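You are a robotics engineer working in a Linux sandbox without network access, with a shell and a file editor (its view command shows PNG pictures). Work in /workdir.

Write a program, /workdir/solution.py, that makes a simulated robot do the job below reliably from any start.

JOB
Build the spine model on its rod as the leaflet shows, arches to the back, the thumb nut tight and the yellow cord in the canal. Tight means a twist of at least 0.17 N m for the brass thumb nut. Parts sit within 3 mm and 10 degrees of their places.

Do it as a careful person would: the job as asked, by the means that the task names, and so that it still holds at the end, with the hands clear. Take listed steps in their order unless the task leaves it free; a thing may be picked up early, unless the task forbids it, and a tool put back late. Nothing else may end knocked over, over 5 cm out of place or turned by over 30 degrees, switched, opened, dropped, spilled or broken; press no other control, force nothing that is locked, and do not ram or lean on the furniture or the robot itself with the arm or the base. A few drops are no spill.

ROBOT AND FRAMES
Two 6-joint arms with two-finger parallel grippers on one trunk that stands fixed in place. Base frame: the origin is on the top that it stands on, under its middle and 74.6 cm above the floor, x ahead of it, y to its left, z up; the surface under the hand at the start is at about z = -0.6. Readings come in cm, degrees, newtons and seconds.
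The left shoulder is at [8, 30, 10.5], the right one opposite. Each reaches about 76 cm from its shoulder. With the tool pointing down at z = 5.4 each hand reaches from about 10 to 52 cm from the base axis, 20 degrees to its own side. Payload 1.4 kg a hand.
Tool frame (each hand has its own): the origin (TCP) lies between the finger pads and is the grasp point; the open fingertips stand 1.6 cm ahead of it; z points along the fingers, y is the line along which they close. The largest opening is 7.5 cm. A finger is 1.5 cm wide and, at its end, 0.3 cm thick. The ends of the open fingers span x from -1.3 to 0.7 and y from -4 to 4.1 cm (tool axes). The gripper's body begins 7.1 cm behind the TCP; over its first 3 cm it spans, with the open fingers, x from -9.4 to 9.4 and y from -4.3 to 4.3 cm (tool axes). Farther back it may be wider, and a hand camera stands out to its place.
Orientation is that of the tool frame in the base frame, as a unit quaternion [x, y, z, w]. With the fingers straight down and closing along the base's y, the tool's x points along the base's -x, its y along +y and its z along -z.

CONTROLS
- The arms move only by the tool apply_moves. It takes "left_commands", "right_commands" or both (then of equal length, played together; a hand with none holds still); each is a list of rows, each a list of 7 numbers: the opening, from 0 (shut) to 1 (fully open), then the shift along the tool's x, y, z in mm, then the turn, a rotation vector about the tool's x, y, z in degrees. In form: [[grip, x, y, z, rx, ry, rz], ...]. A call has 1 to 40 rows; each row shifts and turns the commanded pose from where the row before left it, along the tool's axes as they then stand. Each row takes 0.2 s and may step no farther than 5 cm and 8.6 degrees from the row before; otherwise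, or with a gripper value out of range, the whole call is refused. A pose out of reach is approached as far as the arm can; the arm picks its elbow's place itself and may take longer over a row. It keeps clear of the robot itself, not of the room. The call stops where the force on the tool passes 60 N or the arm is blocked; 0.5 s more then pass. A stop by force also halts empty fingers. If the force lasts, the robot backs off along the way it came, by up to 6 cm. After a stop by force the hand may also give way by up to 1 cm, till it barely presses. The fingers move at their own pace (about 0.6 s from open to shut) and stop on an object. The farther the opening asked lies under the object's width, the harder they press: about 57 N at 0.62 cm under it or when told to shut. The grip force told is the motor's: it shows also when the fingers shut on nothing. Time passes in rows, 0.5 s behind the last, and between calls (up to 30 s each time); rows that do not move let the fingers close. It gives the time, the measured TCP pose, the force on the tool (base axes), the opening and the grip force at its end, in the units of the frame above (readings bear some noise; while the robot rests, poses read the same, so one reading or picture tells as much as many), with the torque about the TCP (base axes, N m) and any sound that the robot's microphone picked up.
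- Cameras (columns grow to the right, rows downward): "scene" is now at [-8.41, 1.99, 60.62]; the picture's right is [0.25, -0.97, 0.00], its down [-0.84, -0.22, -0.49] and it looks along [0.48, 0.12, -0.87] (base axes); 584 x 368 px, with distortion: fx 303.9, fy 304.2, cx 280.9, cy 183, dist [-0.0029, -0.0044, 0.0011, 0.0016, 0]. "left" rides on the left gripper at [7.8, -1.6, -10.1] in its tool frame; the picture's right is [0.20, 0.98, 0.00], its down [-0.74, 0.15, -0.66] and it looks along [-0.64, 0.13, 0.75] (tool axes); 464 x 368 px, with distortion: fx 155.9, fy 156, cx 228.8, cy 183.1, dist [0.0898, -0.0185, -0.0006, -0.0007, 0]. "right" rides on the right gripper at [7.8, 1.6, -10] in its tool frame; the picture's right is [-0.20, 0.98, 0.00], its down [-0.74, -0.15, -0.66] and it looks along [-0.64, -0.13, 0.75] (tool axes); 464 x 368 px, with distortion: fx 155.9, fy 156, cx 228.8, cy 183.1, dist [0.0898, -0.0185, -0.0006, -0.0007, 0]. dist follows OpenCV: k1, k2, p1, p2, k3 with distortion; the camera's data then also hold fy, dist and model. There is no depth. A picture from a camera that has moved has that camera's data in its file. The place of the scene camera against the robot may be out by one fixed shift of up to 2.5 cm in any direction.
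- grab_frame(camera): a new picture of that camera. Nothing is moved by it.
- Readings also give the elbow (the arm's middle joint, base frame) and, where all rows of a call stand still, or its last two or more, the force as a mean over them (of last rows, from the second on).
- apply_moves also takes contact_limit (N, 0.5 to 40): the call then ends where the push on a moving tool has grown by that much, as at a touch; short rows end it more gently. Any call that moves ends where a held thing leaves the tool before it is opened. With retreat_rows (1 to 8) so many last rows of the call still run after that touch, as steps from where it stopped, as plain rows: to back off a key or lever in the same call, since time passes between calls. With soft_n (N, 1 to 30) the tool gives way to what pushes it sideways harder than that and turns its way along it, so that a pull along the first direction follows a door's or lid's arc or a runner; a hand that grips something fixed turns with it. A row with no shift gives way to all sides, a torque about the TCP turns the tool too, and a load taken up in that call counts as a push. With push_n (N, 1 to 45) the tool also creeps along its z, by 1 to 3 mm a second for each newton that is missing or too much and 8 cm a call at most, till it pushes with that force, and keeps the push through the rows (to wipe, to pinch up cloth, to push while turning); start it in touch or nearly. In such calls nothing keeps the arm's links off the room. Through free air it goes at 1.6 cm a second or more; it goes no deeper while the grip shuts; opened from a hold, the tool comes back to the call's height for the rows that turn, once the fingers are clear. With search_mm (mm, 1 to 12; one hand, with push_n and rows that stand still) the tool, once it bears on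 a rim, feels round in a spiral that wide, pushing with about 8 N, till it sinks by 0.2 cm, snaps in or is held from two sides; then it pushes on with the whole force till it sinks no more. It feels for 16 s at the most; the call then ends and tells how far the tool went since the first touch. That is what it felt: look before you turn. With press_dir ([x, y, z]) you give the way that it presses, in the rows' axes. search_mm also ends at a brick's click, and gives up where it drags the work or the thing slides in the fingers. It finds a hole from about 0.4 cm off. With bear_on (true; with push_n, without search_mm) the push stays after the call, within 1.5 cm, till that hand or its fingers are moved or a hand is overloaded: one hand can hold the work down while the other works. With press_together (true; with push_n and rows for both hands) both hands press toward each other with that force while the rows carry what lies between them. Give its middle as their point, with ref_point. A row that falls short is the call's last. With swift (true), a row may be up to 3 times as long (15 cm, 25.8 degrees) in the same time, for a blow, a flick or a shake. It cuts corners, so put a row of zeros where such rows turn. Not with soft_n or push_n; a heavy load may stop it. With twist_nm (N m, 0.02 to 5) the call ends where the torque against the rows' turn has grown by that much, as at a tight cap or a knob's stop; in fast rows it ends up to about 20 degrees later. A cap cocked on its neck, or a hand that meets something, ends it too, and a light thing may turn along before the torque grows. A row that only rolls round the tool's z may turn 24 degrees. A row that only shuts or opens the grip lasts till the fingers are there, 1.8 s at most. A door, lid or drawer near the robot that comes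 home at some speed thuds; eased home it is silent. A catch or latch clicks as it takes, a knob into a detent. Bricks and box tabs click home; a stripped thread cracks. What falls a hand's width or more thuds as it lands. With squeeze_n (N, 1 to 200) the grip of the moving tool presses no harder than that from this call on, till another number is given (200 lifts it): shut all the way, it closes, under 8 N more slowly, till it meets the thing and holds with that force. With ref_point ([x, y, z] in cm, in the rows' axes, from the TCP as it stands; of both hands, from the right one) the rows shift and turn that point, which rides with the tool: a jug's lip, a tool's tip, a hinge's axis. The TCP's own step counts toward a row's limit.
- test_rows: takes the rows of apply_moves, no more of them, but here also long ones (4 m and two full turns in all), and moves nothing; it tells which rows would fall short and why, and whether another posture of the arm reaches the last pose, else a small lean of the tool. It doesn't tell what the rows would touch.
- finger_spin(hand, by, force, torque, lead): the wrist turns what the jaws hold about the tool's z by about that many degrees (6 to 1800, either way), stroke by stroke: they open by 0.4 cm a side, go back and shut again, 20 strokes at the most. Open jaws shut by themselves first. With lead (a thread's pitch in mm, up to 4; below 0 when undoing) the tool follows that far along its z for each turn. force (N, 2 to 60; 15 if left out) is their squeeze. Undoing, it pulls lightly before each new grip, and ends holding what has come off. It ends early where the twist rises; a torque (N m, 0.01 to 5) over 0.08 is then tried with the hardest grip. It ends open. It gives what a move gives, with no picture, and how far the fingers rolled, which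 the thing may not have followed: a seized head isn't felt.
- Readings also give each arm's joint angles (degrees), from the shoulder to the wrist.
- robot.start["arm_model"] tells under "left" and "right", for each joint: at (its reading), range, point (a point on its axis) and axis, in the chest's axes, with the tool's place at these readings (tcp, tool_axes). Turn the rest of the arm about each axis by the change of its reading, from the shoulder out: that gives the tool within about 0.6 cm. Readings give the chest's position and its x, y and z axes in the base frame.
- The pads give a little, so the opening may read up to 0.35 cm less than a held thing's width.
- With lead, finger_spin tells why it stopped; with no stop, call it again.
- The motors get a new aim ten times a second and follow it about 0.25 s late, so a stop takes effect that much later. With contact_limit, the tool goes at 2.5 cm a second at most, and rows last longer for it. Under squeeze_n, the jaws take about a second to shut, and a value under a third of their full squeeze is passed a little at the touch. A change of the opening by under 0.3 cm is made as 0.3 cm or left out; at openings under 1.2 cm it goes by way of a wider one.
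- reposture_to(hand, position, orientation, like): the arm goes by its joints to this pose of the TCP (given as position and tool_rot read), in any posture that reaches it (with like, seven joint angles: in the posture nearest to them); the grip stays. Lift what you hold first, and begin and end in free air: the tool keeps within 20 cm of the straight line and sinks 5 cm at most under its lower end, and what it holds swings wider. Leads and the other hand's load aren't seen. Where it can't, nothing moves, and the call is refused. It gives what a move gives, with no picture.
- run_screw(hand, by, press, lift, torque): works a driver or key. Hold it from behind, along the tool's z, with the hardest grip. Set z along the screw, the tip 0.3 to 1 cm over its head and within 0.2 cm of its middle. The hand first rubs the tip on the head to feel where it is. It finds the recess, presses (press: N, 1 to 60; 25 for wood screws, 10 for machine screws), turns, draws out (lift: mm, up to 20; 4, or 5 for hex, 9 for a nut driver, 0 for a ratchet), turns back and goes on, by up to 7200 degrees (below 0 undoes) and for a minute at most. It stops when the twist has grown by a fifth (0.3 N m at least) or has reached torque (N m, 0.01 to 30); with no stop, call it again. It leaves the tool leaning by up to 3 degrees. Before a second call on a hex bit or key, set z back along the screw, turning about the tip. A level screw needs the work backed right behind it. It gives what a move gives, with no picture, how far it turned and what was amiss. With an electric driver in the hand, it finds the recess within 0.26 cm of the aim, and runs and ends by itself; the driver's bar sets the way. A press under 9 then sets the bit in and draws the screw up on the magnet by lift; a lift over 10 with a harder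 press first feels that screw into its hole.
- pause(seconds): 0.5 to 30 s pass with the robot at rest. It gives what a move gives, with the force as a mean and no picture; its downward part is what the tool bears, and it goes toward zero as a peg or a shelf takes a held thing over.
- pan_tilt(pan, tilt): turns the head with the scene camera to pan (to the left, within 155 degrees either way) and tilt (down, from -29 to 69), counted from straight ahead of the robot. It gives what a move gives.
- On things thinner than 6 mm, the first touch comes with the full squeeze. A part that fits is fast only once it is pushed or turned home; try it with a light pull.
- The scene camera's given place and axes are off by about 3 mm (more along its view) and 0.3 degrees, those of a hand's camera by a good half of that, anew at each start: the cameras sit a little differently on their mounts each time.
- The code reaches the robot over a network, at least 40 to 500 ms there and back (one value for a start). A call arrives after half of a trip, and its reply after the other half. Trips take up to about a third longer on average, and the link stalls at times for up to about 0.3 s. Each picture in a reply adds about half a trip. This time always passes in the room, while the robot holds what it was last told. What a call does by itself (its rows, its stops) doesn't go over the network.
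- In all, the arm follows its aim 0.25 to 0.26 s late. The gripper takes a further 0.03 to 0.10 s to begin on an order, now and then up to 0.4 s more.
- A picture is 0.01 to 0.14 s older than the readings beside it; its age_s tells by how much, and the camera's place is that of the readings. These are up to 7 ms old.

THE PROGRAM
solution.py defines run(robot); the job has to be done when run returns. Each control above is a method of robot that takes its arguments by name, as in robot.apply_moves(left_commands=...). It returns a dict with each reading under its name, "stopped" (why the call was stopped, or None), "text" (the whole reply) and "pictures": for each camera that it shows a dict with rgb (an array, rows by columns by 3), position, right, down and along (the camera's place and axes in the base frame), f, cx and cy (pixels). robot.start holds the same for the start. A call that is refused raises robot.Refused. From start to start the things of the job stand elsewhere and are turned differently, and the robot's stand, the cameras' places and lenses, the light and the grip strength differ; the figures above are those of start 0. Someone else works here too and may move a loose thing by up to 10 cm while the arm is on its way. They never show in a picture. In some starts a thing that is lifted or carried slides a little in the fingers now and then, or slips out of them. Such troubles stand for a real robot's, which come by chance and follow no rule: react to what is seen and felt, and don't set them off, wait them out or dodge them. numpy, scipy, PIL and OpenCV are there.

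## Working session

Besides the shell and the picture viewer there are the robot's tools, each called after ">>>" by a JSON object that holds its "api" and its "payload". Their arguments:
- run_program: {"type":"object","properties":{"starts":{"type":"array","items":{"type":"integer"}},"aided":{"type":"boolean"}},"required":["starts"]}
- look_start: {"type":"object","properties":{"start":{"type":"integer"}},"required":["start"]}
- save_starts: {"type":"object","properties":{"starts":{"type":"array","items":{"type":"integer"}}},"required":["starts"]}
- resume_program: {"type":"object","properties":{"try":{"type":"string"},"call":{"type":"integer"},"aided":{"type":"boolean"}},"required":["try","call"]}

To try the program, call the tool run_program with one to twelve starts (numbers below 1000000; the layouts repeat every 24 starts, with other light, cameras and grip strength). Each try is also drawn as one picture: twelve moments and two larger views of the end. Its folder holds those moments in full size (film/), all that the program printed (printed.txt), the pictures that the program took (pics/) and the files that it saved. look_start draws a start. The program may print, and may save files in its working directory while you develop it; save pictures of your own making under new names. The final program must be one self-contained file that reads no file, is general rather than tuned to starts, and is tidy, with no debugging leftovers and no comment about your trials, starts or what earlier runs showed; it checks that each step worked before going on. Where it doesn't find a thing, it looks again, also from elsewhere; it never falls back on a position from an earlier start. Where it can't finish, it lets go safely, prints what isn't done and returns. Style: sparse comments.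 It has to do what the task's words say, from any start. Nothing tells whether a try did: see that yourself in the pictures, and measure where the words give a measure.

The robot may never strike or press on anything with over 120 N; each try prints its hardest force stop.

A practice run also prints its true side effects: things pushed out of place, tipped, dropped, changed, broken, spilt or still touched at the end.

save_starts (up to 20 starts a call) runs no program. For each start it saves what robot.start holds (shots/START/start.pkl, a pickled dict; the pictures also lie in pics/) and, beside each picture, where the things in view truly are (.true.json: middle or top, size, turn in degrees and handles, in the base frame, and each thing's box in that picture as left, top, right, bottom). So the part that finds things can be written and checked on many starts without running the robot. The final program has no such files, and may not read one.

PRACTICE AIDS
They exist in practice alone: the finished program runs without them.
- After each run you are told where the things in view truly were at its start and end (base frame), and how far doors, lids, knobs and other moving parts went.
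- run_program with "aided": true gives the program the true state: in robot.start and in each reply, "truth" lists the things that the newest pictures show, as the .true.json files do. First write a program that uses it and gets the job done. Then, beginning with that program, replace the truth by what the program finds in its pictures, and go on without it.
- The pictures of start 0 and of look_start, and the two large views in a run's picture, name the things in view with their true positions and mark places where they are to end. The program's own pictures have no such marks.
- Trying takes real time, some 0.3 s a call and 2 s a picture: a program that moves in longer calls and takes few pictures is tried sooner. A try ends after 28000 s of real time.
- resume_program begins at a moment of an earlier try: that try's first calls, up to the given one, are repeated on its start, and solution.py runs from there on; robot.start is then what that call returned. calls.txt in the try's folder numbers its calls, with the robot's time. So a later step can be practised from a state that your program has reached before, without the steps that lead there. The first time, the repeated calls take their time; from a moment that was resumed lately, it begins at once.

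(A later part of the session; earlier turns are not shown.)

```bash
cd /workdir && cat src/i_plan.py
```

```text
RISE = 4.5
LEAST_TILT = -38  # beyond it the gripper's body meets the table
KNOB = (-1.55, 0, 1.4)
YAWS = np.arange(0.0, 360, 15)


class Grip:
    """A way to hold a kind of part: across its body, or by a thin handle at a point of its own frame."""

    def __init__(self, arm, kind, twist, tilt, lean=0, handle=None, floor=0.0):
        self.arm, self.kind, self.twist, self.tilt = arm, kind, twist, tilt
        self.rot = attitude(twist, tilt) @ turn(0, lean)
        self.cost = abs(tilt) / 40 + abs(lean) / 10 + abs(wrap(twist, 90)) / 15 + 2 * bool(handle)
        if kind == "cord" and abs(twist) < 90:
            self.cost += max(20 - tilt, 0) / 3  # the fingers' broad side would meet the flange
        if kind == "disc" and 33 < abs(wrap(twist, 180)) < 68:
            self.cost += 24 + tilt / 5  # gripped aslant, the oval tends to squirt out
        self.square = twist % 180 == 0 and not lean and not handle
        self.run_in = 1.3 * bool(handle and handle[1]) * heading(twist)  # a side process is entered from its end
        forward = np.clip(tilt / 45, -1, 1)
        if handle or kind == "cord":
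            self.least = self.width = 1.15 if kind == "cord" else 0.85
            self.place, lift = (handle or KNOB) - self.rot @ vec(0.3 * max(forward, 0), 0, 0.8), 0.25
        else:
            body = SHAPES[kind].solids[0][0]
            self.least, self.width = np.ptp(body[:, 0]), np.ptp(body @ heading(twist + 90))
            self.place = 0.25 * (kind == "nut") * forward * heading(twist) - self.rot @ vec(0.7 * forward, 0, 1.5)
            lift = np.interp(tilt, (30, 55), (0.6, 1.25)) if kind in TIPS and not lean else 0.3 if kind == "nut" else 0.17
        self.opening = self.width + 1.3
        tips = self.place[2] + 1.6 * self.rot[2, 2] - abs(self.rot[2]) @ [0.7, self.opening / 2 + 0.3, 0]
        self.place += max(floor + lift - tips, 0) * UP - self.rot @ arm.middle

    def pose(self, p, yaw):
        return p + turn(2, yaw) @ self.place, turn(2, yaw) @ self.rot

    def joints(self, p, yaw):
        return self.arm.chain.joints(*self.pose(p, yaw))


def plain_ways(kind):
    twists = {360: (0, 180), 180: (0, 90), 0: (0,)}[SHAPES[kind].period]
    return list(itertools.product(twists, (-20, 0, 25, 50)))


def odd_ways(kind):
    tilts = (LEAST_TILT, -30, -20, 0, 12, 25, 36, 44, 51)
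    if kind == "cord":
        return list(itertools.product((-25, 0, 25, 155, 180, 205), tilts, (-45, -30, -15, 0, 15, 30, 45)))
    if kind == "disc":
        return list(itertools.product((0, 14, 28, 45, 60, 73, 90, 107, 120, 135, 152, 166), tilts))
    if kind not in TIPS:
        return list(itertools.product([0], tilts, (-10, 0, 10)))
    twists, span = (-25, 0, 25, 155, 180, 205), VERTEBRAE[kind][3]
    ways = [*itertools.product(twists, tilts, (-14, 0, 14)), *itertools.product(twists, tilts, (-25, 0, 25), [(5.9, 0, 1.1)])]
    for side in (-1, 1):
        process = (3.05, side * max(span / 2 - 0.5, 3.4), 1.4)
        ways += itertools.product(side * np.array([-60, -80, -100, -120]), tilts[3:], (-25, 0, 25), [process])
    return ways


def fine_ways(kind):
    return [(twist + a, max(tilt + b, LEAST_TILT), *more) for twist, tilt, *more in odd_ways(kind) for a in (-4, 4) for b in (-3, 0)]


class Held:
    """A part in the fingers, with its origin and its axes in the tool frame."""

    def __init__(self, thing, grip):
        p, rot = grip.arm.pose()
        self.thing, self.grip = thing, grip
        self.offset = np.where([1, 0, 1], (thing.p - p) @ rot, -grip.place @ grip.rot)  # the jaws centre it
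        self.axes = rot.T @ turn(2, thing.yaw)

    def balls(self):
        points = self.thing.shape.points
        rim = points[np.unique((points @ blob(1, 0).T).argmax(0))]
        return np.c_[rim @ self.axes.T + self.offset, np.full(len(rim), 0.3)]

    def firm(self):
        return 0.85 * self.grip.least - 0.4 < self.grip.arm.opening < self.grip.width + 0.7


class Handler(Rig):
    """Picks parts up and passes them over the table until the building arm can take them the right way."""

    builder = unfound = handled = None
    rod_known = stand_moved = False

    @property
    def stand(self):
        return self.world.all("stand")[0]

    def stack(self):
        return [self.stand] + [t for t in self.world.things if t.p[2] >= SACRUM_TOP]

    def shift_stack(self, p, yaw):
        for thing in self.stack():
            thing.p[:2], thing.yaw = p[:2], yaw

    def refresh(self):
        """Check in a picture of the scene whether a part or the stand has been moved."""
        view = self.scene()
        self.world.track(view)
        found = locate(view, self.world.mask(view, self.stand), self.stand, 11, 32)
        if found.score > 0.74 and (norm(found.p - self.stand.p) > 1.2 or abs(found.yaw - self.stand.yaw) > 5):
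            self.shift_stack(found.p, found.yaw)
            self.rod_known, self.stand_moved = False, True
            raise Trouble("the stand has moved")

    def effort(self, thing, grip, p, yaw):
        """How awkward the grip is on the thing if it lies at p, turned by yaw; infinite where it won't do."""
        arm = grip.arm
        q = grip.joints(p, yaw)
        room = arm.chain.room(q)
        gaps = self.gaps(arm, q, self.world.obstacles(thing, *self.beneath(thing)), grip.opening)
        effort = (np.interp(gaps, (0.1, 0.3, 1.2), (8, 3.6, 0)) + 0.3 * np.maximum(10 - room, 0) + ((q[..., 4] - 90) / 40) ** 2
                  + (q[..., 5] / 90) ** 2 + (q[..., 0] / 95) ** 8 + (norm(p - arm.chain.base) / 51) ** 8 + self.mistrust(arm, q))
        return np.where((gaps > 0.05) & (room > 2.5), effort, np.inf)

    def beneath(self, thing):
        """The parts that the cord rests on or against."""
        if thing.kind != "cord" or thing not in self.world.things:
            return []
        line = thing.p + np.outer(np.arange(-2, 7, 0.5), heading(thing.yaw))
        return [t for t in self.world.parts() if t is not thing and block_distance(line, t.blocks()).min() < 0.5]

    def final_grips(self, kind):
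        ways = {"vertebra": [(0, 55)], "cord": [(180, -20), (180, -8)]}.get(family(kind), [(0, 50)])
        return [Grip(self.builder, kind, *way) for way in ([(180, LEAST_TILT + 90)] if kind in self.inverted else ways)]

    def free_spots(self, thing):
        """Places on the table, and for each of YAWS how crowded the thing would lie there."""
        blocks = self.world.blocks(thing) + frame_blocks(self.builder.chain)
        spots = vec(np.arange(10, 60, 3.5), np.arange(-49, 50, 3.5)[:, None], 0).reshape(-1, 3)
        spots = spots[(self.world.inset(spots) > 10) & (block_distance(spots, blocks) > 3.5)][:, None]
        points = thing.shape.points
        outline = points[(points @ heading(YAWS[::2]).T).argmax(0)] * [1, 1, 0]
        gaps = block_distance(spots[:, None] + outline @ turn(2, -YAWS), blocks).min(-1)
        return spots, np.where(gaps > 1.5, np.maximum(4.5 - gaps, 0) + norm(spots - thing.p) / 40, np.inf)

    def plan(self, thing, direct=True):
        """The next grip on the thing, the turn of it that looks alike, and where to set it down if it must be."""
        copies = 360 // (thing.shape.period or 15)
        alike = np.arange(copies) * 360 / copies
        finals = self.final_grips(thing.kind)
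        efforts = np.array([self.effort(thing, grip, thing.p, thing.yaw + alike) for grip in finals])
        if direct and efforts.min() < 7 and not self.beneath(thing):
            k, i = np.unravel_index(efforts.argmin(), efforts.shape)
            return finals[k], alike[i], None
        spots, crowding = self.free_spots(thing)
        rest = np.min([self.effort(thing, grip, spots, YAWS) for grip in finals], 0)
        rest = np.where(rest < 6, 2 * rest, np.inf)
        keep = np.union1d(np.r_[(rest + crowding).argmin(0), (rest + crowding).min(1).argsort()[:36:3]],
                          np.arange(0, len(spots), len(spots) // 12 + 1))
        spots, crowding, rest = spots[keep], crowding[keep], rest[keep]
        plain = [Grip(arm, thing.kind, *way) for arm in self.arms for way in plain_ways(thing.kind)]
        reach = np.array([self.effort(thing, grip, spots, YAWS) + grip.cost for grip in plain])
        for _ in range(2):
            rest = np.minimum(rest, 14 + (reach + (reach + crowding + rest).min((1, 2), keepdims=True)).min(0))
            rest = np.tile(rest.reshape(len(spots), copies, -1).min(1), copies)
        best, floor = (np.inf, None), 0.55 * bool(self.beneath(thing))
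        for ways, enough in ((plain_ways, 11), (odd_ways, 20), (fine_ways, 0)):
            grips = [Grip(arm, thing.kind, *way, floor=floor) for arm in self.arms for way in ways(thing.kind)]
            efforts = np.array([2 * self.effort(thing, grip, thing.p, thing.yaw + alike) + grip.cost for grip in grips])
            for k in efforts.min(1).argsort()[:12]:
                total = efforts[k].min() + self.effort(thing, grips[k], spots, YAWS) + crowding + rest
                if total.min() < best[0]:
                    spot, yaw = np.unravel_index(total.argmin(), total.shape)
                    best = total.min(), (grips[k], alike[efforts[k].argmin()], (spots[spot, 0], YAWS[yaw]))
            if best[1] and efforts.min() < enough:
                break
        return best[1]

    def inspect(self, thing, grip, alike):
        """Take a close look at a part, and another if it is unclear; tell whether the grip still suits it."""
        views, found, q = [], Thing(thing.kind, thing.p), grip.joints(thing.p, thing.yaw + alike)
        while len(views) < 2 and found.score < 0.6:
            views.append(self.look(grip.arm, thing, q, views))
            mask = self.world.mask_for(views[-1], thing)
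            fits = locate(views[-1], mask, thing, 2.5, 25), identify(views[-1], mask, thing, 4)
            found = strongest([found, *(fit for fit in fits if not self.world.taken(fit, thing))])
        mistaken = found.kind == "disc" and identify(views[-1], mask, Thing("vertebra", found.p), 1.5).score > max(found.score - 0.1, 0.62)
        if mistaken or found.score < (0.45 if thing.score > SURE and norm(found.p - thing.p) < 0.8 else 0.56):
            self.failed.append((grip.arm, q))
            self.world.drop(thing)
            self.world.search(views, SURE)
            return False
        same = norm(found.p - thing.p) < 2.5 and abs(found.yaw - thing.yaw) < 20
        thing.p, thing.yaw, thing.score = found.p, found.yaw, max(found.score, thing.score * same)
        thing.colours = (thing.colours + found.colours) / 2 if same else found.colours
        self.world.name_vertebrae()
        return same and thing.kind == grip.kind and np.isfinite(self.effort(thing, grip, thing.p, np.array([thing.yaw + alike]))[0])

    def descend(self, arm, q):
        self.travel(arm, arm.chain.raised(q, [RISE])[0])
        arm.lower(q)

    def pick(self, thing, grip):
        arm = grip.arm
        arm.grip = min(grip.opening / Arm.SPAN, 1)
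        run_in = turn(2, thing.yaw) @ grip.run_in
        self.descend(arm, grip.joints(thing.p - run_in, thing.yaw))
        arm.sink(grip.pose(thing.p, thing.yaw)[0][2])
        if run_in.any():
            arm.shift(run_in, step=0.4)
        arm.jaws(0, squeeze_n=25 if thing.kind == "cord" else 45)
        held = Held(thing, grip)
        if not held.firm():
            raise Trouble(f"the fingers missed the {thing.kind}")
        if grip.square:
            thing.gauged = arm.opening
            self.world.name_vertebrae()
        if thing.kind != grip.kind:
            raise Trouble(f"by its width this is not the {grip.kind} one")
        self.held, self.handled = held, thing
        self.world.things.remove(thing)
        arm.rise(RISE + 0.3)

    def holding(self):
        arm = self.held.grip.arm
        return arm.opening > self.held.grip.least / 2 and not arm.lost

    def put(self, p, yaw):
        held, arm = self.held, self.held.grip.arm
        rot = held.grip.pose(p, yaw)[1]
        self.descend(arm, arm.chain.joints(p - rot @ held.offset + 0.05 * UP, rot))
        if not self.holding():
            raise Trouble(f"the {held.thing.kind} slipped out")
        self.release(arm.carried(held.offset) * [1, 1, 0], yaw)
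        arm.rise(RISE)

    def release(self, p, yaw, play=1.3):
        held, arm = self.held, self.held.grip.arm
        held.thing.p, held.thing.yaw = p, yaw
        self.world.things.append(held.thing)
        self.held = None
        arm.jaws(arm.opening + play)

    def easiest_spot(self, *grips):
        thing = self.held.thing
        spots, crowding = self.free_spots(thing)
        if len(grips) > 1:
            crowding = crowding + np.roll(crowding, len(YAWS) // 2, 1)
        efforts = crowding + sum(self.effort(thing, grip, spots, YAWS) for grip in grips)
        spot, yaw = np.unravel_index(efforts.argmin(), efforts.shape)
        return (spots[spot, 0], YAWS[yaw]) if np.isfinite(efforts.min()) else (thing.p, thing.yaw)

    def check_face(self, thing):
        """Look from several sides whether a fallen vertebra has landed upside down."""
        views = []
        for _ in range(3):
            views.append(self.look(self.builder, thing, self.builder.q, views))
        self.fallen.remove(thing.kind)
        self.inverted.discard(thing.kind)
        if self.world.upside_down(views, thing):
            self.inverted.add(thing.kind)

    def turn_over(self):
        """Stand the held vertebra on its front, grip it from the other side and lay it on its other face."""
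        held, thing, arm = self.held, self.held.thing, self.builder
        p, yaw = self.easiest_spot(held.grip, Grip(arm, thing.kind, 180, LEAST_TILT))
        standing, lying = np.array(VERTEBRAE[thing.kind][1:3]) / 2

        def posture(z, tilt, middle):
            rot = attitude(yaw + 180, tilt)
            return arm.chain.joints(p + vec(0, 0, z) - apply(rot, middle), rot)

        self.fallen.add(thing.kind)
        self.descend(arm, posture(standing, LEAST_TILT, held.offset + held.axes[:, 2] * lying))
        self.release(p, yaw + 180)
        steps, middle = np.arange(21), arm.middle + (-0.1, 0, 1.3)
        tilts = np.interp(steps, (5, 14), (LEAST_TILT, held.grip.tilt))
        away = np.interp(steps, (0, 5, 14, 18, 20), (0.7, 6, 6, 1, 0))
        arm.follow(posture(standing, tilts, middle + vec(0, 0, away)))
        arm.jaws(0, squeeze_n=45)
        arm.follow(posture(np.interp(steps, (0, 8), (standing, lying + RISE)), tilts[::-1], middle))
        arm.lower(posture(lying, LEAST_TILT, middle))
        arm.jaws(held.grip.opening)
        arm.rise(RISE)

    def next_move(self, kind):
        """The part to handle next on the way to holding one of this kind, and the plan for it."""
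        parts, stand = self.world.parts(), self.stand
        wanted = sorted((t for t in parts if t.kind == kind),
                        key=lambda t: (t is not self.handled, norm(t.p - stand.p - 10 * heading(stand.yaw))))
        choices = [(t, False) for t in parts if self.beneath(t)] + [(t, True) for t in wanted]
        for thing in wanted:
            choices += [(t, False) for t in sorted(parts, key=lambda t: norm(t.p - thing.p))[1:] if norm(t.p - thing.p) < 16]
        for thing, direct in choices:
            plan = self.plan(thing, direct)
            if plan:
                return thing, *plan
        self.forgive()
        self.world.things = [t for t in self.world.things if t not in wanted]
        raise Trouble(f"no way to take the {kind}" if wanted else f"the {kind} is not in sight")

    def fetch(self, kind):
        for _ in range(15):
            self.refresh()
            at_hand = any(t.kind == kind for t in self.world.parts())
            if self.world.lacking() and (self.world.lacking() != self.unfound or not at_hand):
                self.explore()
            self.unfound = self.world.lacking()
            thing, grip, alike, spot = self.next_move(kind)
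            if not self.inspect(thing, grip, alike):
                continue
            if spot is None and thing.kind in self.fallen:
                self.check_face(thing)
                continue
            thing.yaw += alike
            self.pick(thing, grip)
            if spot:
                self.put(*spot)
            elif kind in self.inverted:
                self.turn_over()
            else:
                return
        raise Trouble(f"the {kind} does not come to hand")
```

```bash
cd /workdir && cat src/j_job.py src/e_shapes.py
```

```text
ORDER = [kind for colour in TIPS for kind in ("disc", colour)] + ["collar", "nut"]
THREAD_TOP, NUT_TOP, FLANGE_SEAT = 26.3, 27.05, 24.45
# how far behind the rod the cord belongs, and where its flange just clears the nut
CORD_PLACE, FLANGE_CLEAR = 2.8, 2.38
# twists as felt through the joints: surely tight enough, and at the nut's firm stop
TIGHT, SNUG = 0.26, 0.38


class Builder(Handler):
    """Builds the spine."""

    troubled = False

    @property
    def top(self):
        return SACRUM_TOP + sum(t.shape.height for t in self.stack()[1:])

    def prepare(self):
        views = self.survey()
        self.builder = min(self.arms, key=lambda arm: norm(arm.chain.base - self.stand.p + 12 * heading(self.stand.yaw)))
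        views += self.dance(self.other(self.builder), 7) + self.dance(self.builder, 8)
        self.calibrate(views, (4.5, 3))
        self.find_rod(calibrate=True)

    def find_rod(self, calibrate=False, noise=0.0):
        arm, stand = self.builder, self.stand
        side = bearing(stand.p - arm.chain.base) - 35 * arm.chain.mirror
        yaw, tilt, back, z = np.array([(stand.yaw, 25, 10, 15), (stand.yaw, 52, 7, 19), (stand.yaw, 52, 7, 29),
                                       (side, 45, 8, 28), (side, 30, 10, 17)]).T
        q = arm.chain.joints(stand.p - heading(yaw) * back[:, None] + np.outer(z, UP), attitude(yaw, tilt))
        views = self.tour(arm, q[self.gaps(arm, q, self.world.obstacles()) > 1.5])
        if calibrate:
            self.calibrate(views, (1.5,))
            self.world.revise(self.calibration.views)
        elif self.stand_moved:
            fits = [fit for _, fit in self.world.sightings(views, stand, 3)[0]] or [stand]
            self.shift_stack(np.median([t.p for t in fits], 0), np.median([t.yaw for t in fits]))
        if self.top < 20:
            piece = max(self.top + 1, 14), BAR_TOP - 0.8
        elif self.top < THREAD_TOP:
            piece = max(self.top, BAR_TOP) + 0.2, ROD_TOP - 0.2, 0.25
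        else:
            piece = *self.world.all("collar")[0].p[2] + np.array([0.15, 0.8]), SHAPES["collar"].radius
        if len(views) > 1:
            place = rod_place(views, stand.p, stand.yaw, *piece)
            self.shift_stack(place - np.clip(place - stand.p, -noise, noise), stand.yaw)
        self.rod_known, self.stand_moved = True, False

    def upright(self, z):
        """The tool's axes with the held part at height z; low down, the gripper leans clear of the rod."""
        return attitude(self.stand.yaw, np.interp(z, (15, 21), (55, self.held.grip.tilt)))

    def probe(self, point, rot, offset, tolerance, depth):
        """Let a point of the tool down onto this place; give how far it sinks in."""
        arm = self.builder
        arm.hover(point + 0.4 * UP, rot, offset, tolerance)
        arm.shift((point[2] - depth - arm.carried(offset)[2]) * UP, step=0.3)
        return point[2] - arm.carried(offset)[2]

    def thread(self):
        """Feel for the pin with the held part's hole, always at the likeliest place that is left."""
        arm, held = self.builder, self.held
        catch, count = (0.1, 26) if held.thing.kind in ("collar", "nut") else (0.2, 12)
        rot = self.upright(ROD_TOP)
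        self.travel(arm, arm.chain.joints(self.stand.p + (ROD_TOP + 2.5) * UP - rot @ held.offset, rot))
        self.rod_known = False
        self.refresh()
        steps = np.arange(-48, 49) * catch / 6
        spots = vec(steps, steps[:, None], 0)
        chance = (1 + (steps[:, None] / (0.2 + catch)) ** 2) ** -3 / (1 + (steps / (0.1 + catch)) ** 2)
        spots = spots @ turn(2, -self.stand.yaw) + self.stand.p - 0.05 * heading(bearing(self.stand.p - arm.chain.base))
        for _ in range(count):
            spot = spots.reshape(-1, 3)[ndimage.gaussian_filter(chance, 3).argmax()]
            depth = self.probe(spot + ROD_TOP * UP, rot, held.offset, 0.06 + catch / 4, 0.9)
            if depth < -0.5 or not self.holding():
                raise Trouble(f"the {held.thing.kind} has slid in the fingers")
            if 0.3 < depth < 0.7:
                arm.shift(-0.6 * UP, step=0.3)
            if arm.carried(held.offset)[2] < ROD_TOP - 0.7:
                self.rod_known = True
                return
            felt = np.linspace(spot, arm.carried(held.offset), 4)[:, None, None]
            chance *= 1 - 0.92 * np.exp(-(norm((spots - felt)[..., :2]).min(0) / catch) ** 4)
            arm.shift(1.5 * UP)
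        raise Trouble(f"the {held.thing.kind} does not find the rod")

    def slide(self, seat):
        """Guide the held part down the rod to its seat, in stages."""
        arm, offset = self.builder, self.held.offset
        p, rot = arm.target()
        point = p + rot @ offset
        z = arm.carried(offset)[2]
        lag = point[2] - z
        while z > seat:
            z = max(seat, z - (3 if z > BAR_TOP else 6))
            rot = self.upright(z)
            arm.line(vec(*point[:2], z + lag) - rot @ offset, rot, step=0.9)
            if arm.carried(offset)[2] > z + 0.9:
                raise Trouble(f"the {self.held.thing.kind} sticks on the rod")

    def mount(self, kind, layer):
        if len(self.stack()) > layer:
            return
        if not self.rod_known:
            self.find_rod()
        self.fetch(kind)
        self.thread()
        for _ in range(4):
            try:
                if self.holding():
                    self.slide(THREAD_TOP - 0.3 if kind == "nut" else self.top - 0.15)
                break
            except Trouble as trouble:
                # once on the flat bar, a part would jam if it were pulled back up
                if self.holding() and self.builder.carried(self.held.offset)[2] > BAR_TOP - 1:
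                    raise
                print(f"Trouble: {trouble}")
        self.release(self.stand.p + self.top * UP, self.stand.yaw)
        self.builder.shift(UP - 5 * heading(self.stand.yaw))

    def wind(self, grip, yaw, **options):
        """Turn the hand about the rod to this heading."""
        now = bearing(self.builder.target()[1][:, 2])
        yaws = np.linspace(now, yaw, int(abs(now - yaw) / 7.7) + 2)[1:]
        self.builder.follow(grip.joints(self.world.all("nut")[0].p, yaws), **options)

    def grasp_nut(self, grip):
        self.builder.jaws(0, squeeze_n=200)
        if abs(self.builder.opening - grip.width) > 0.6:
            raise Trouble("the fingers missed the nut")

    def twist(self):
        """The torque about the rod that the hand bears at rest."""
        arm = self.builder
        arm.read(self.robot.pause(seconds=0.5))
        lever = (arm.pose()[0] - self.stand.p) / 100
        return (arm.reply[arm.side + "_wrist_torque"] + np.cross(lever, arm.reply[arm.side + "_ft_force"]))[2]

    def stroke(self, grip, first, last, limit):
        """Spin the nut on through one long stroke; tell whether it resisted."""
        arm, resisted = self.builder, False
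        self.wind(grip, first)
        self.grasp_nut(grip)
        try:
            self.wind(grip, last, twist_nm=limit)
        except Trouble as trouble:
            resisted = "torque" in str(trouble)
            if not resisted:
                raise
        arm.jaws(grip.opening)
        arm.sync()
        return resisted

    def snug(self, grip, yaw):
        """Turn the nut in small steps, pressing the stand down by it; give the twists beyond the joints' friction."""
        arm, nut = self.builder, self.world.all("nut")[0]
        self.wind(grip, yaw + 31)
        self.wind(grip, yaw + 24)
        friction, felt = self.twist(), [0]
        self.grasp_nut(grip)
        for step in range(24, -28, -3):
            arm.bear(grip.joints(nut.p, yaw + step), nut.p, -10 * UP, -np.clip(felt[-1], 0, TIGHT) * UP)
            felt.append(self.twist() - friction)
            if felt[-1] > SNUG or sum(np.greater(felt, TIGHT)) > 7:
                break
        arm.send([arm.q])
        arm.jaws(grip.opening)
        arm.sync()
        return felt

    def tighten(self):
        """Spin the nut down clockwise until it resists, then draw it tight."""
        arm, nut = self.builder, self.world.all("nut")[0]
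        grip = Grip(arm, "nut", 0, 55, floor=0.15)
        grip.place[0] += 0.15  # the pads cover the whole of two flats
        yaw = bearing(nut.p - arm.chain.base)
        yaws = yaw + 7.6 * np.arange(7, -8, -1)
        path = grip.joints(nut.p, yaws)
        yaws = yaws[(arm.chain.room(path) > 4) & (self.gaps(arm, path, self.world.obstacles(*self.stack())) > 0.3)]
        arm.grip = grip.opening / Arm.SPAN
        self.travel(arm, grip.joints(nut.p + UP - 4 * heading(yaw), yaw))
        arm.line(*grip.pose(nut.p, yaw))
        twists = [0]
        for _ in range(45):
            if self.stroke(grip, yaws[0], yaws[-1], min(0.2 + 0.0015 * len(twists), 0.35)):
                twists += self.snug(grip, yaw)
            if twists[-1] > SNUG or sum(np.greater(twists, TIGHT)) > 7:
                break
        else:
            raise Trouble("the nut does not get tight")
        arm.line(*grip.pose(nut.p + UP - 4 * heading(yaw), yaw))

    def gauge(self, rot, flange):
        """Feel how far behind the rod the cord's flange slips past the nut."""
        arm, back = self.builder, heading(self.stand.yaw)
        near, far, aim = 1.0, 4.2, FLANGE_CLEAR + 0.1
        for _ in range(8):
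            passed = self.probe(self.stand.p + aim * back + (NUT_TOP + 0.15) * UP, rot, flange, 0.1, 0.6) > 0.35
            at = (arm.carried(flange) - self.stand.p) @ back
            near, far = (near, min(far, at)) if passed else (max(near, at), far)
            arm.shift(1.3 * UP)
            if far - near < 0.2:
                return (near + far) / 2
            aim += np.clip((near + far) / 2 - at, -0.25, 0.25)
        raise Trouble("the cord's flange does not find the nut's edge")

    def insert_cord(self):
        self.refresh()
        self.find_rod(noise=0.1)
        self.fetch("cord")
        arm, held, stand, back = self.builder, self.held, self.stand, heading(self.stand.yaw)
        seat = stand.p + CORD_PLACE * back + FLANGE_SEAT * UP
        flange, along = held.offset + held.axes @ (1.2 * UP), held.axes @ turn(1, CORD_SLOPE)[:, 0]
        rot = attitude(stand.yaw, np.degrees(np.arctan2(along[0], along[2])))

        def check(height):
            if arm.carried(flange)[2] > seat[2] + height + 0.6:
                raise Trouble("the cord sticks in the canal")

        self.travel(arm, arm.chain.joints(seat + 10 * UP - rot @ flange, rot))
        arm.hover(seat + 8 * UP - 0.2 * back, rot, flange, 0.12)
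        for height in (5.5, 3.8):
            arm.shift((seat[2] + height - arm.carried(flange)[2]) * UP, step=0.6)
            check(height)
        flange = flange + (FLANGE_CLEAR - self.gauge(rot, flange)) * back @ rot
        arm.hover(seat + 1.7 * UP, rot, flange, 0.07)
        check(1.7)
        self.release(seat, stand.yaw, 0.9)
        arm.shift(3 * UP, step=0.8)

    def lay_cord(self):
        if self.stack()[-1].kind != "cord":
            self.insert_cord()
        self.rest()
        cord, view = self.stack()[-1], self.scene()
        knob = cv2.getRectSubPix(view.rgb, (7, 3), view.project(cord.p + 1.8 * UP).tolist()) + 1.0
        if np.percentile(knob[..., 2] / knob[..., 1], 25) > 0.86:
            self.world.things.remove(cord)
            raise Trouble("the cord's yellow knob does not show above the canal")

    def withdraw(self, arm):
        """Move a hand clear of the rod and the table."""
        arm.sync()
        p, rot = arm.pose()
        at_rod = norm((p - self.stand.p)[:2]) < 4.5 and p[2] > SACRUM_TOP
        if at_rod and self.held:
            lowest = (self.held.balls()[:, :3] @ rot[2]).min()
            arm.shift(max(ROD_TOP + 1.5 - lowest - p[2], 0) * UP, step=0.9)
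        elif at_rod and self.top < THREAD_TOP:
            arm.shift(UP - 5 * unit(rot[:, 2] * [1, 1, 0]))
        elif at_rod or p[2] < 6:
            arm.rise(RISE + 1)

    def recover(self):
        """Get the hands clear after a step went wrong, and set down what they still hold."""
        if self.held and not self.holding():
            self.fallen |= {self.held.thing.kind} & set(TIPS)
            self.held = None
        for arm in self.arms:
            arm.bias = np.zeros(3)
            if self.builder and abs(arm.q - PARK).max() > 3:
                self.failed.append((arm, arm.q))
                if not self.held:
                    arm.jaws(arm.opening + 1.2)
                self.withdraw(arm)
        if self.held:
            self.put(*self.easiest_spot(self.held.grip))
        if self.builder:
            self.rest()

    def attempt(self, step, *arguments):
        for _ in range(8):
            try:
                if self.troubled:
                    self.recover()
                self.troubled = False
                step(*arguments)
                return True
            except Exception as trouble:
                self.troubled = True
                print(f"Trouble: {trouble}")
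        return False


def run(robot):
    job = Builder(robot)
    steps = [("finding the parts", job.prepare),
             *[(f"mounting the {kind}", job.mount, kind, layer) for layer, kind in enumerate(ORDER, 1)],
             ("tightening the nut", job.tighten), ("laying the cord", job.lay_cord)]
    while steps and job.attempt(*steps[0][1:]):
        del steps[0]
    undone = [step[0] for step in steps] + ([] if job.attempt(job.rest) else ["parking the hands"])
    print(f"Not done: {', '.join(undone)}." if undone else "The model is built.")


TABLE, TOP, SIDE, HOLE, EXTRA, TIP, UNKNOWN = range(7)
BONE = np.array([205, 192, 168])
TIPS = {"red": (185, 60, 35), "orange": (195, 105, 30), "yellow": (195, 155, 40),
        "green": (40, 130, 70), "blue": (40, 100, 185), "purple": (125, 75, 165)}
# width, depth and height of the body, and the span of the side processes
VERTEBRAE = {"red": (5.03, 3.6, 2.55, 8.6), "orange": (4.84, 3.5, 2.52, 8.8), "yellow": (4.64, 3.35, 2.46, 9.3),
             "green": (4.44, 3.2, 2.4, 8.4), "blue": (4.24, 3.1, 2.35, 7.6), "purple": (4.05, 2.95, 2.2, 5.6)}
CANAL = 2.7
PLATE_TOP, SACRUM_TOP, BAR_TOP, ROD_TOP = 1.6, 5.6, 24.35, 27.3
CORD_SLOPE = 9.0


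def oval(depth, width, z, power=2.0, x=0.0):
    ray = heading(np.arange(0, 360, 9.0))
    return ray / (abs(ray) ** power).sum(1, keepdims=True) ** (1 / power) * [depth / 2, width / 2, 0] + [x, 0, z]


def prism(depth, width, low, high, power=2.0, x=0.0, paints=(SIDE, TOP)):
    top = oval(depth, width, high, power, x)
    return [(np.vstack([top, oval(depth, width, low, power, x)]), paints[0]), (top, paints[1])]


def blob(radius, *centres):
    ball = unit(np.array([v for v in itertools.product((-1.0, 0, 1), repeat=3) if any(v)]))
    return np.vstack([radius * ball + centre for centre in centres])


class Shape:
    """A thing as convex solids in painting order; x points to its back, the origin lies under its hole."""

    def __init__(self, solids, colours, blocks, width=0.0, height=0.0, period=360):
        self.solids, self.blocks = solids, np.array(blocks, float)
        self.colours = np.array([(80, 100, 85), *colours], float)
        self.width, self.height, self.period = width, height, period
        self.points = np.vstack([points for points, _ in solids])
        self.radius = norm(self.points[:, :2]).max()


def vertebra(width, depth, height, span, tip, inverted=False):
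    z = height / 2
    knob, spine = (-0.55, z + 0.5) if inverted else (0.4, z)
    half = [(0.42, 0.6, [(1.2, 1.25, 0.9), (3.4, 1.2, 0.8)]), (0.36, 0.9, [(3.5, 1.1, 0.7), (4.15, 0, 0.7)]),
            (0.45, 0.1, [(3.9, 1.95, knob), (3.9, 1.95, knob + 0.5)]),
            (0.38, 0.1, [(2.7, 1.5, 0.55), (3.1, span / 2 - 0.45, 0.55)])]
    arch = [(blob(r, *np.multiply(ridge, [1, y, 1]) + z * UP), drop) for r, drop, ridge in half for y in (-1, 1)]
    side, top = prism(depth, width, 0, height, 2.4)
    solids = [side, (oval(2, 2, 0.4, x=CANAL), SIDE), *[(np.vstack([p, p - drop * UP]), SIDE) for p, drop in arch],
              (blob(0.42, (4.7, 0, -0.2), (4.7, 0, 0.3), (6.7, 0, -0.2), (6.7, 0, 0.1)) + spine * UP, TIP),
              *[(p, EXTRA) for p, _ in arch], top, (oval(0.72, 1.02, height, 20), HOLE)]
    blocks = [block((0, 0), height, half=(0.2, (width - depth) / 2 + 0.2), radius=depth / 2 - 0.2),
              block((3.3, 0), z + 1.2, half=(0.4, 1.7), radius=0.7),
              block((2.95, 0), z + 0.9, half=(0, span / 2 - 0.5), radius=0.5),
              block((5.6, 0), z + 0.6, half=(1.2, 0), radius=0.45)]
    return Shape(solids, [BONE, BONE * 0.45, BONE * 0.25, BONE * 0.92, tip], blocks, width, height)


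def ring(depth, width, height, hole, colours):
    flat = depth < width
    solids = prism(depth, width, 0, height, 2.4 if flat else 2) + [(oval(*hole, height, 20 if flat else 2), HOLE)]
    blocks = [block((0, 0), height, half=(0, (width - depth) / 2), radius=depth / 2)]
    return Shape(solids, colours, blocks, width, height, 180 if flat else 0)


def cord():
    """It lies on its flange and its tip; x points to the tip and the origin lies under the flange."""
    def piece(*rings):
        return np.vstack([oval(size, size, along) for along, size in rings])

    flange, shaft, knob = piece((-0.15, 2.4), (0.15, 2.4)), piece((0.2, 1.1), (5.5, 0.95), (7.0, 0.25)), piece((-2.15, 1.25), (-0.2, 1.25))
    lit = [(points[-points[:, 0] > 0.6 * abs(points[:, 1])], TOP) for points in (shaft, knob)]
    solids = [(points @ turn(1, 90 + CORD_SLOPE).T + 1.2 * UP, label) for points, label in [(shaft, SIDE), (knob, SIDE), (flange, HOLE), *lit]]
    blocks = [block((3.4, 0), 1.5, half=(3.2, 0), radius=0.5), block((0, 0), 2.4, half=(0, 0.9), radius=0.3),
              block((-0.8, 0), 2.2, half=(0.7, 0), radius=0.7)]
    return Shape(solids, [(190, 170, 100), (110, 90, 40), (130, 105, 45)], blocks, 1.3, 1.2)


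def stand():
    wings = [(blob(1.7, (0.6, y * 2.2, 3.6), (0.8, y * 4.0, 3.7)), EXTRA) for y in (-1, 1)]
    solids = (prism(15, 17, 0, PLATE_TOP, 60, 1.25) + wings + [(blob(1.6, (3.0, 0, 3.6)), EXTRA)]
              + [(np.vstack([oval(3.1, 3.8, PLATE_TOP), oval(3.8, 5.2, SACRUM_TOP, 2.4)]), HOLE),
                 (oval(3.8, 5.2, SACRUM_TOP, 2.4), TIP)])
    blocks = [block((1.25, 0), PLATE_TOP, half=(7.5, 8.5)), block((1.5, 0), SACRUM_TOP, half=(1.5, 3.6), radius=2.1),
              block((0, 0), ROD_TOP, radius=0.5)]
    return Shape(solids, [(215, 215, 215), (120, 120, 120), BONE * 0.7, BONE * 0.85, BONE], blocks, 17, PLATE_TOP)


def holder():
    solids = prism(8, 8, 0, 0.5, 60) + prism(6, 6, 0.5, 7.8, 60) + [(oval(1.3, 1.3, 7.8), HOLE)]
    blocks = [block((0, 0), 0.5, half=(4, 4)), block((0, 0), 7.8, half=(3, 3))]
    return Shape(solids, [(205, 175, 140), (130, 100, 60), (50, 35, 20)], blocks, 8, 4, 90)


def leaflet():
    def board(half, low, high):
        return np.array([(0.573 * z - 9.7, y, z) for z in (low, high) for y in (-half, half)])

    levels = (0, 2, 4, 6.5, 9.5, 13, 17, 21.5, 26.5)
    steps = [block((0.286 * low, 0), high, half=(9.7 - 0.286 * low, 21)) for low, high in zip(levels, levels[1:])]
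    solids = [(board(21, 0, 8), TOP), (board(19.5, 1.5, 12), UNKNOWN), (board(26, 7, 12), UNKNOWN)]
    return Shape(solids, [(190, 188, 182)], steps, 42, 0)


SHAPES = {name: vertebra(*size, TIPS[name]) for name, size in VERTEBRAE.items()}
SHAPES.update({"inverted " + name: vertebra(*size, TIPS[name], True) for name, size in VERTEBRAE.items()})
SHAPES.update(
    vertebra=vertebra(4.55, 3.3, 2.45, 8.0, (130, 110, 85)), cord=cord(), stand=stand(), holder=holder(),
    disc=ring(3.1, 4.35, 0.78, (0.75, 1.12), [(170, 195, 220), (85, 110, 135), (40, 55, 65)]),
    collar=ring(2.2, 2.2, 0.9, (0.65, 0.65), [(65, 65, 65), (15, 15, 15), (5, 5, 5)]),
    nut=ring(2.4, 2.4, 1.4, (0.6, 0.6), [(190, 150, 80), (55, 45, 15), (50, 30, 5)]), leaflet=leaflet())
# the colours that a top and the table take under a lamp's sheen
SHEENS, GLARE = {"collar": [(92, 92, 92)]}, (145, 150, 145)
# how much more readily than a vertebra a shape fits a picture
HANDICAP = {"disc": 0.06, "nut": 0.09, "collar": 0.06, "cord": 0.05}


def family(kind):
    return "vertebra" if kind in TIPS else kind


def strongest(things):
    return max(things, key=lambda thing: thing.score)


class Thing:
    """A shape at a place on the table, with how well it matched the picture."""

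    gauged = None

    def __init__(self, kind, p, yaw=0.0, score=0.0, colours=None):
        self.kind, self.p, self.yaw, self.score, self.colours = kind, np.array(p, float), yaw, score, colours

    @property
    def shape(self):
        return SHAPES[self.kind]

    def placed(self, points):
        return points @ turn(2, self.yaw).T + self.p

    def blocks(self):
        blocks = self.shape.blocks.copy()
        blocks[:, :2] = blocks[:, :2] @ turn(2, self.yaw)[:2, :2].T + self.p[:2]
        return list(blocks + [0, 0, self.yaw, 0, 0, 0, self.p[2]])
```

```bash
cd /workdir && cat src/d_arm.py; cat x16.py; sed -n 176,212p runs/062_start244/printed.txt | cut -c1-220
```

```text
def straight(start, end, step=1.5, angle=4.0):
    """Poses along a straight move, without the first."""
    shift, twist = end[0] - start[0], to_rotvec(end[1] @ start[1].T)
    t = np.linspace(0, 1, int(max(norm(shift) / step, norm(twist) / angle)) + 2)[1:, None]
    return start[0] + t * shift, from_rotvec(t * twist) @ start[1]


class Arm:
    """Drives one arm along joint paths and makes up for the friction in its joints."""

    FRICTION = np.array([0.2, 0.42, 0.4, 0.42, 0.3, 0.36])
    STIFFNESS = np.array([80, 80, 80, 10, 10, 10])
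    SPAN = 7.5

    def __init__(self, robot, side):
        self.robot, self.side = robot, side
        self.chain = Chain(robot.start, side)
        self.q, self.play, self.grip, self.lost = None, 0.0, 1.0, False
        self.read(robot.start)
        self.aim = self.goal = self.q
        self.bias, self.middle = np.zeros(3), np.zeros(3)

    def read(self, reply):
        q = np.array(reply[self.side + "_joint angles"], float)[JOINTS]
        p = self.chain.nominal(q + np.eye(7, 6, -1) * 0.1)[0]
        slope = (p[1:] - p[0]) * 10
        q += slope @ np.linalg.solve(slope.T @ slope + 0.12 * np.eye(3), reply[self.side + "_position"] - p[0])
        if self.q is not None:
            self.play = np.clip(self.play + (q[0] - self.q[0]) / 0.12, -1, 1)
        self.q, self.reply = q, reply
        self.lost |= "left the tool" in (reply.get("stopped") or "")
        self.opening = reply[self.side + "_opening"]

    def pose(self):
        return self.chain.pose(self.q, self.play)

    def target(self):
        return self.chain.pose(self.goal)

    def sync(self):
        """Make the robot's commanded pose the one that the arm stands in."""
        self.aim = self.goal = self.q
        p, rot = self.chain.nominal(self.q)
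        try:
            self.read(self.robot.reposture_to(hand=self.side, position=p.tolist(),
                                              orientation=Rotation.from_matrix(rot).as_quat().tolist()))
        except self.robot.Refused:
            pass

    def rows(self, path):
        p, rot = self.chain.nominal(np.vstack([self.aim, path]))
        back = np.swapaxes(rot[:-1], 1, 2)
        return np.c_[np.full(len(back), self.grip), 10 * apply(back, np.diff(p, axis=0)), to_rotvec(back @ rot[1:])]

    def send(self, path, **options):
        rows = self.rows(path)
        pieces = np.maximum(norm(rows[:, 1:4]) / 48, norm(rows[:, 4:]) / 8.3).astype(int) + 1
        path = np.vstack([np.linspace(a, b, n + 1)[1:] for a, b, n in zip([self.aim, *path], path, pieces)])
        for first in range(0, len(path), 40):
            part = path[first:first + 40]
            self.read(self.robot.apply_moves(**{self.side + "_commands": self.rows(part).tolist()}, **options))
            self.aim = part[-1]
            short = any(words in self.reply["text"] for words in ("out of reach", "would meet"))
            if short or self.reply["stopped"]:
                why = self.reply["stopped"] or "fell short"
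                self.sync()
                raise (Knock if "force" in why or "blocked" in why else Trouble)(f"the {self.side} arm stopped: {why}")

    def follow(self, path, **options):
        lead = self.FRICTION * np.clip(np.diff(np.vstack([self.q, path]), axis=0) / 0.1, -1, 1)
        self.goal = path[-1]
        self.send(path + lead, **options)

    def line(self, p, rot=None, step=1.5, **options):
        start = self.target()
        path = self.chain.joints(*straight(start, (p, start[1] if rot is None else rot), step))
        if self.chain.room(path).min() < 0:
            raise Trouble("out of the arm's reach")
        self.follow(path, **options)

    def sweep(self, corners):
        """The postures, one for each row, from where the arm is through these corners."""
        path = [self.goal]
        for corner in corners:
            p, rot = self.chain.nominal(np.linspace(path[-1], corner, 21))
            turns = to_rotvec(rot[1:] @ np.swapaxes(rot[:-1], 1, 2))
            count = 20 * max(norm(np.diff(p, axis=0)).max() / 4.2, norm(turns).max() / 7.5)
            path += list(np.linspace(path[-1], corner, int(count) + 2)[1:])

    def shift(self, by, step=1.5):
        self.line(self.target()[0] + by, step=step)

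    def lower(self, q):
        """Come down into a posture, with a stop just above it to take out the error."""
        path = self.chain.raised(q, [3.0, 1.8, 1.0, 0.4, 0.0])
        self.follow(path[:3])
        self.follow(path[3:] + np.clip(path[2] - self.q, -1.2, 1.2))

    def sink(self, z):
        """Nudge the tool down to this height where friction has left it above."""
        for _ in range(2):
            high = self.pose()[0][2] - z
            if high > 0.12:
                self.follow(self.chain.raised(self.goal, [-min(high, 0.4)]))
        if self.pose()[0][2] > z + 0.6:
            raise Trouble("the hand does not get down to the part")

    def rise(self, height):
        self.follow(self.chain.raised(self.goal, height * np.array([0.15, 0.4, 0.7, 1.0])))

    def hover(self, point, rot, offset, tolerance):
        """Bring the tool's point offset onto point, repeating one approach from above till it lands well."""
        for _ in range(5):
            path = self.chain.joints(point - rot @ offset + self.bias + np.outer([1.5, 0.8, 0.3, 0], UP), rot)
            path[0] -= [0.5, 0, 0, 0, 0.8, 0.8]
            self.follow(path)
            error = point - self.carried(offset)
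            self.bias = np.clip(self.bias + 0.8 * error, -0.7, 0.7)
            if norm(error * [1, 1, 0.4]) < tolerance:
                break

    def bear(self, q, point, force, torque):
        """Go to a posture while the hand, held fast, exerts this force at point and this torque."""
        p, rot = self.chain.pose(q + np.eye(7, 6, -1))
        axes = to_rotvec(rot[1:] @ rot[0].T)
        levers = (np.degrees(p[1:] - p[0]) + np.cross(axes, point - p[0])) / 100
        self.follow([q + np.degrees((levers @ force + axes @ torque) / self.STIFFNESS)])
        self.goal = q

    def carried(self, offset):
        p, rot = self.pose()
        return p + rot @ offset

    def jaws(self, width, **options):
        self.grip, self.lost = min(width / self.SPAN, 1.0), False
        self.send(self.aim[None], **options)

    def view(self):
        picture = self.robot.grab_frame(camera=self.side)["pictures"][self.side]
        return View(picture, self.chain, self.q, self.play, self.opening)

_m0=match;VOT=[]
def match(v,m,g,r,y,c):
    f=_m0(v,m,g,r,y,c)
    if c==0.08:VOT.append(f.score)
    return f
hook(Handler,'check_face',lambda s,r,t:say('X face',t.kind,t.kind in s.inverted,(1000*np.diff(VOT)[::2]).round(),true(t.kind,t.p)),lambda s,t:VOT.clear())
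hook(Handler,'turn_over',lambda s,r:say('X turned',s.robot.n),lambda s:say('X turning',s.robot.n))
_jaws=Arm.jaws
def jaws(s,*a,**k):
    import sys
    _jaws(s,*a,**k)
    if 'turn_over' in (sys._getframe(1).f_code.co_name,sys._getframe(2).f_code.co_name):s.view();say('X jaws',len(PICS)-1,s.opening,s.pose()[0],s.reply[s.side+'_ft_force'],true('vertebra',s.pose()[0]))
Arm.jaws=jaws
def main(robot):
    j=Builder(robot);j.attempt(j.prepare)
    for kind in('blue',list(TIPS)[[0,1,2,3,5][int(j.stand.p[0]*1000)%5]]):
        j.inverted.add(kind)
        def go():j.fetch(kind);j.put(*j.easiest_spot(j.held.grip))
        j.attempt(go)
```

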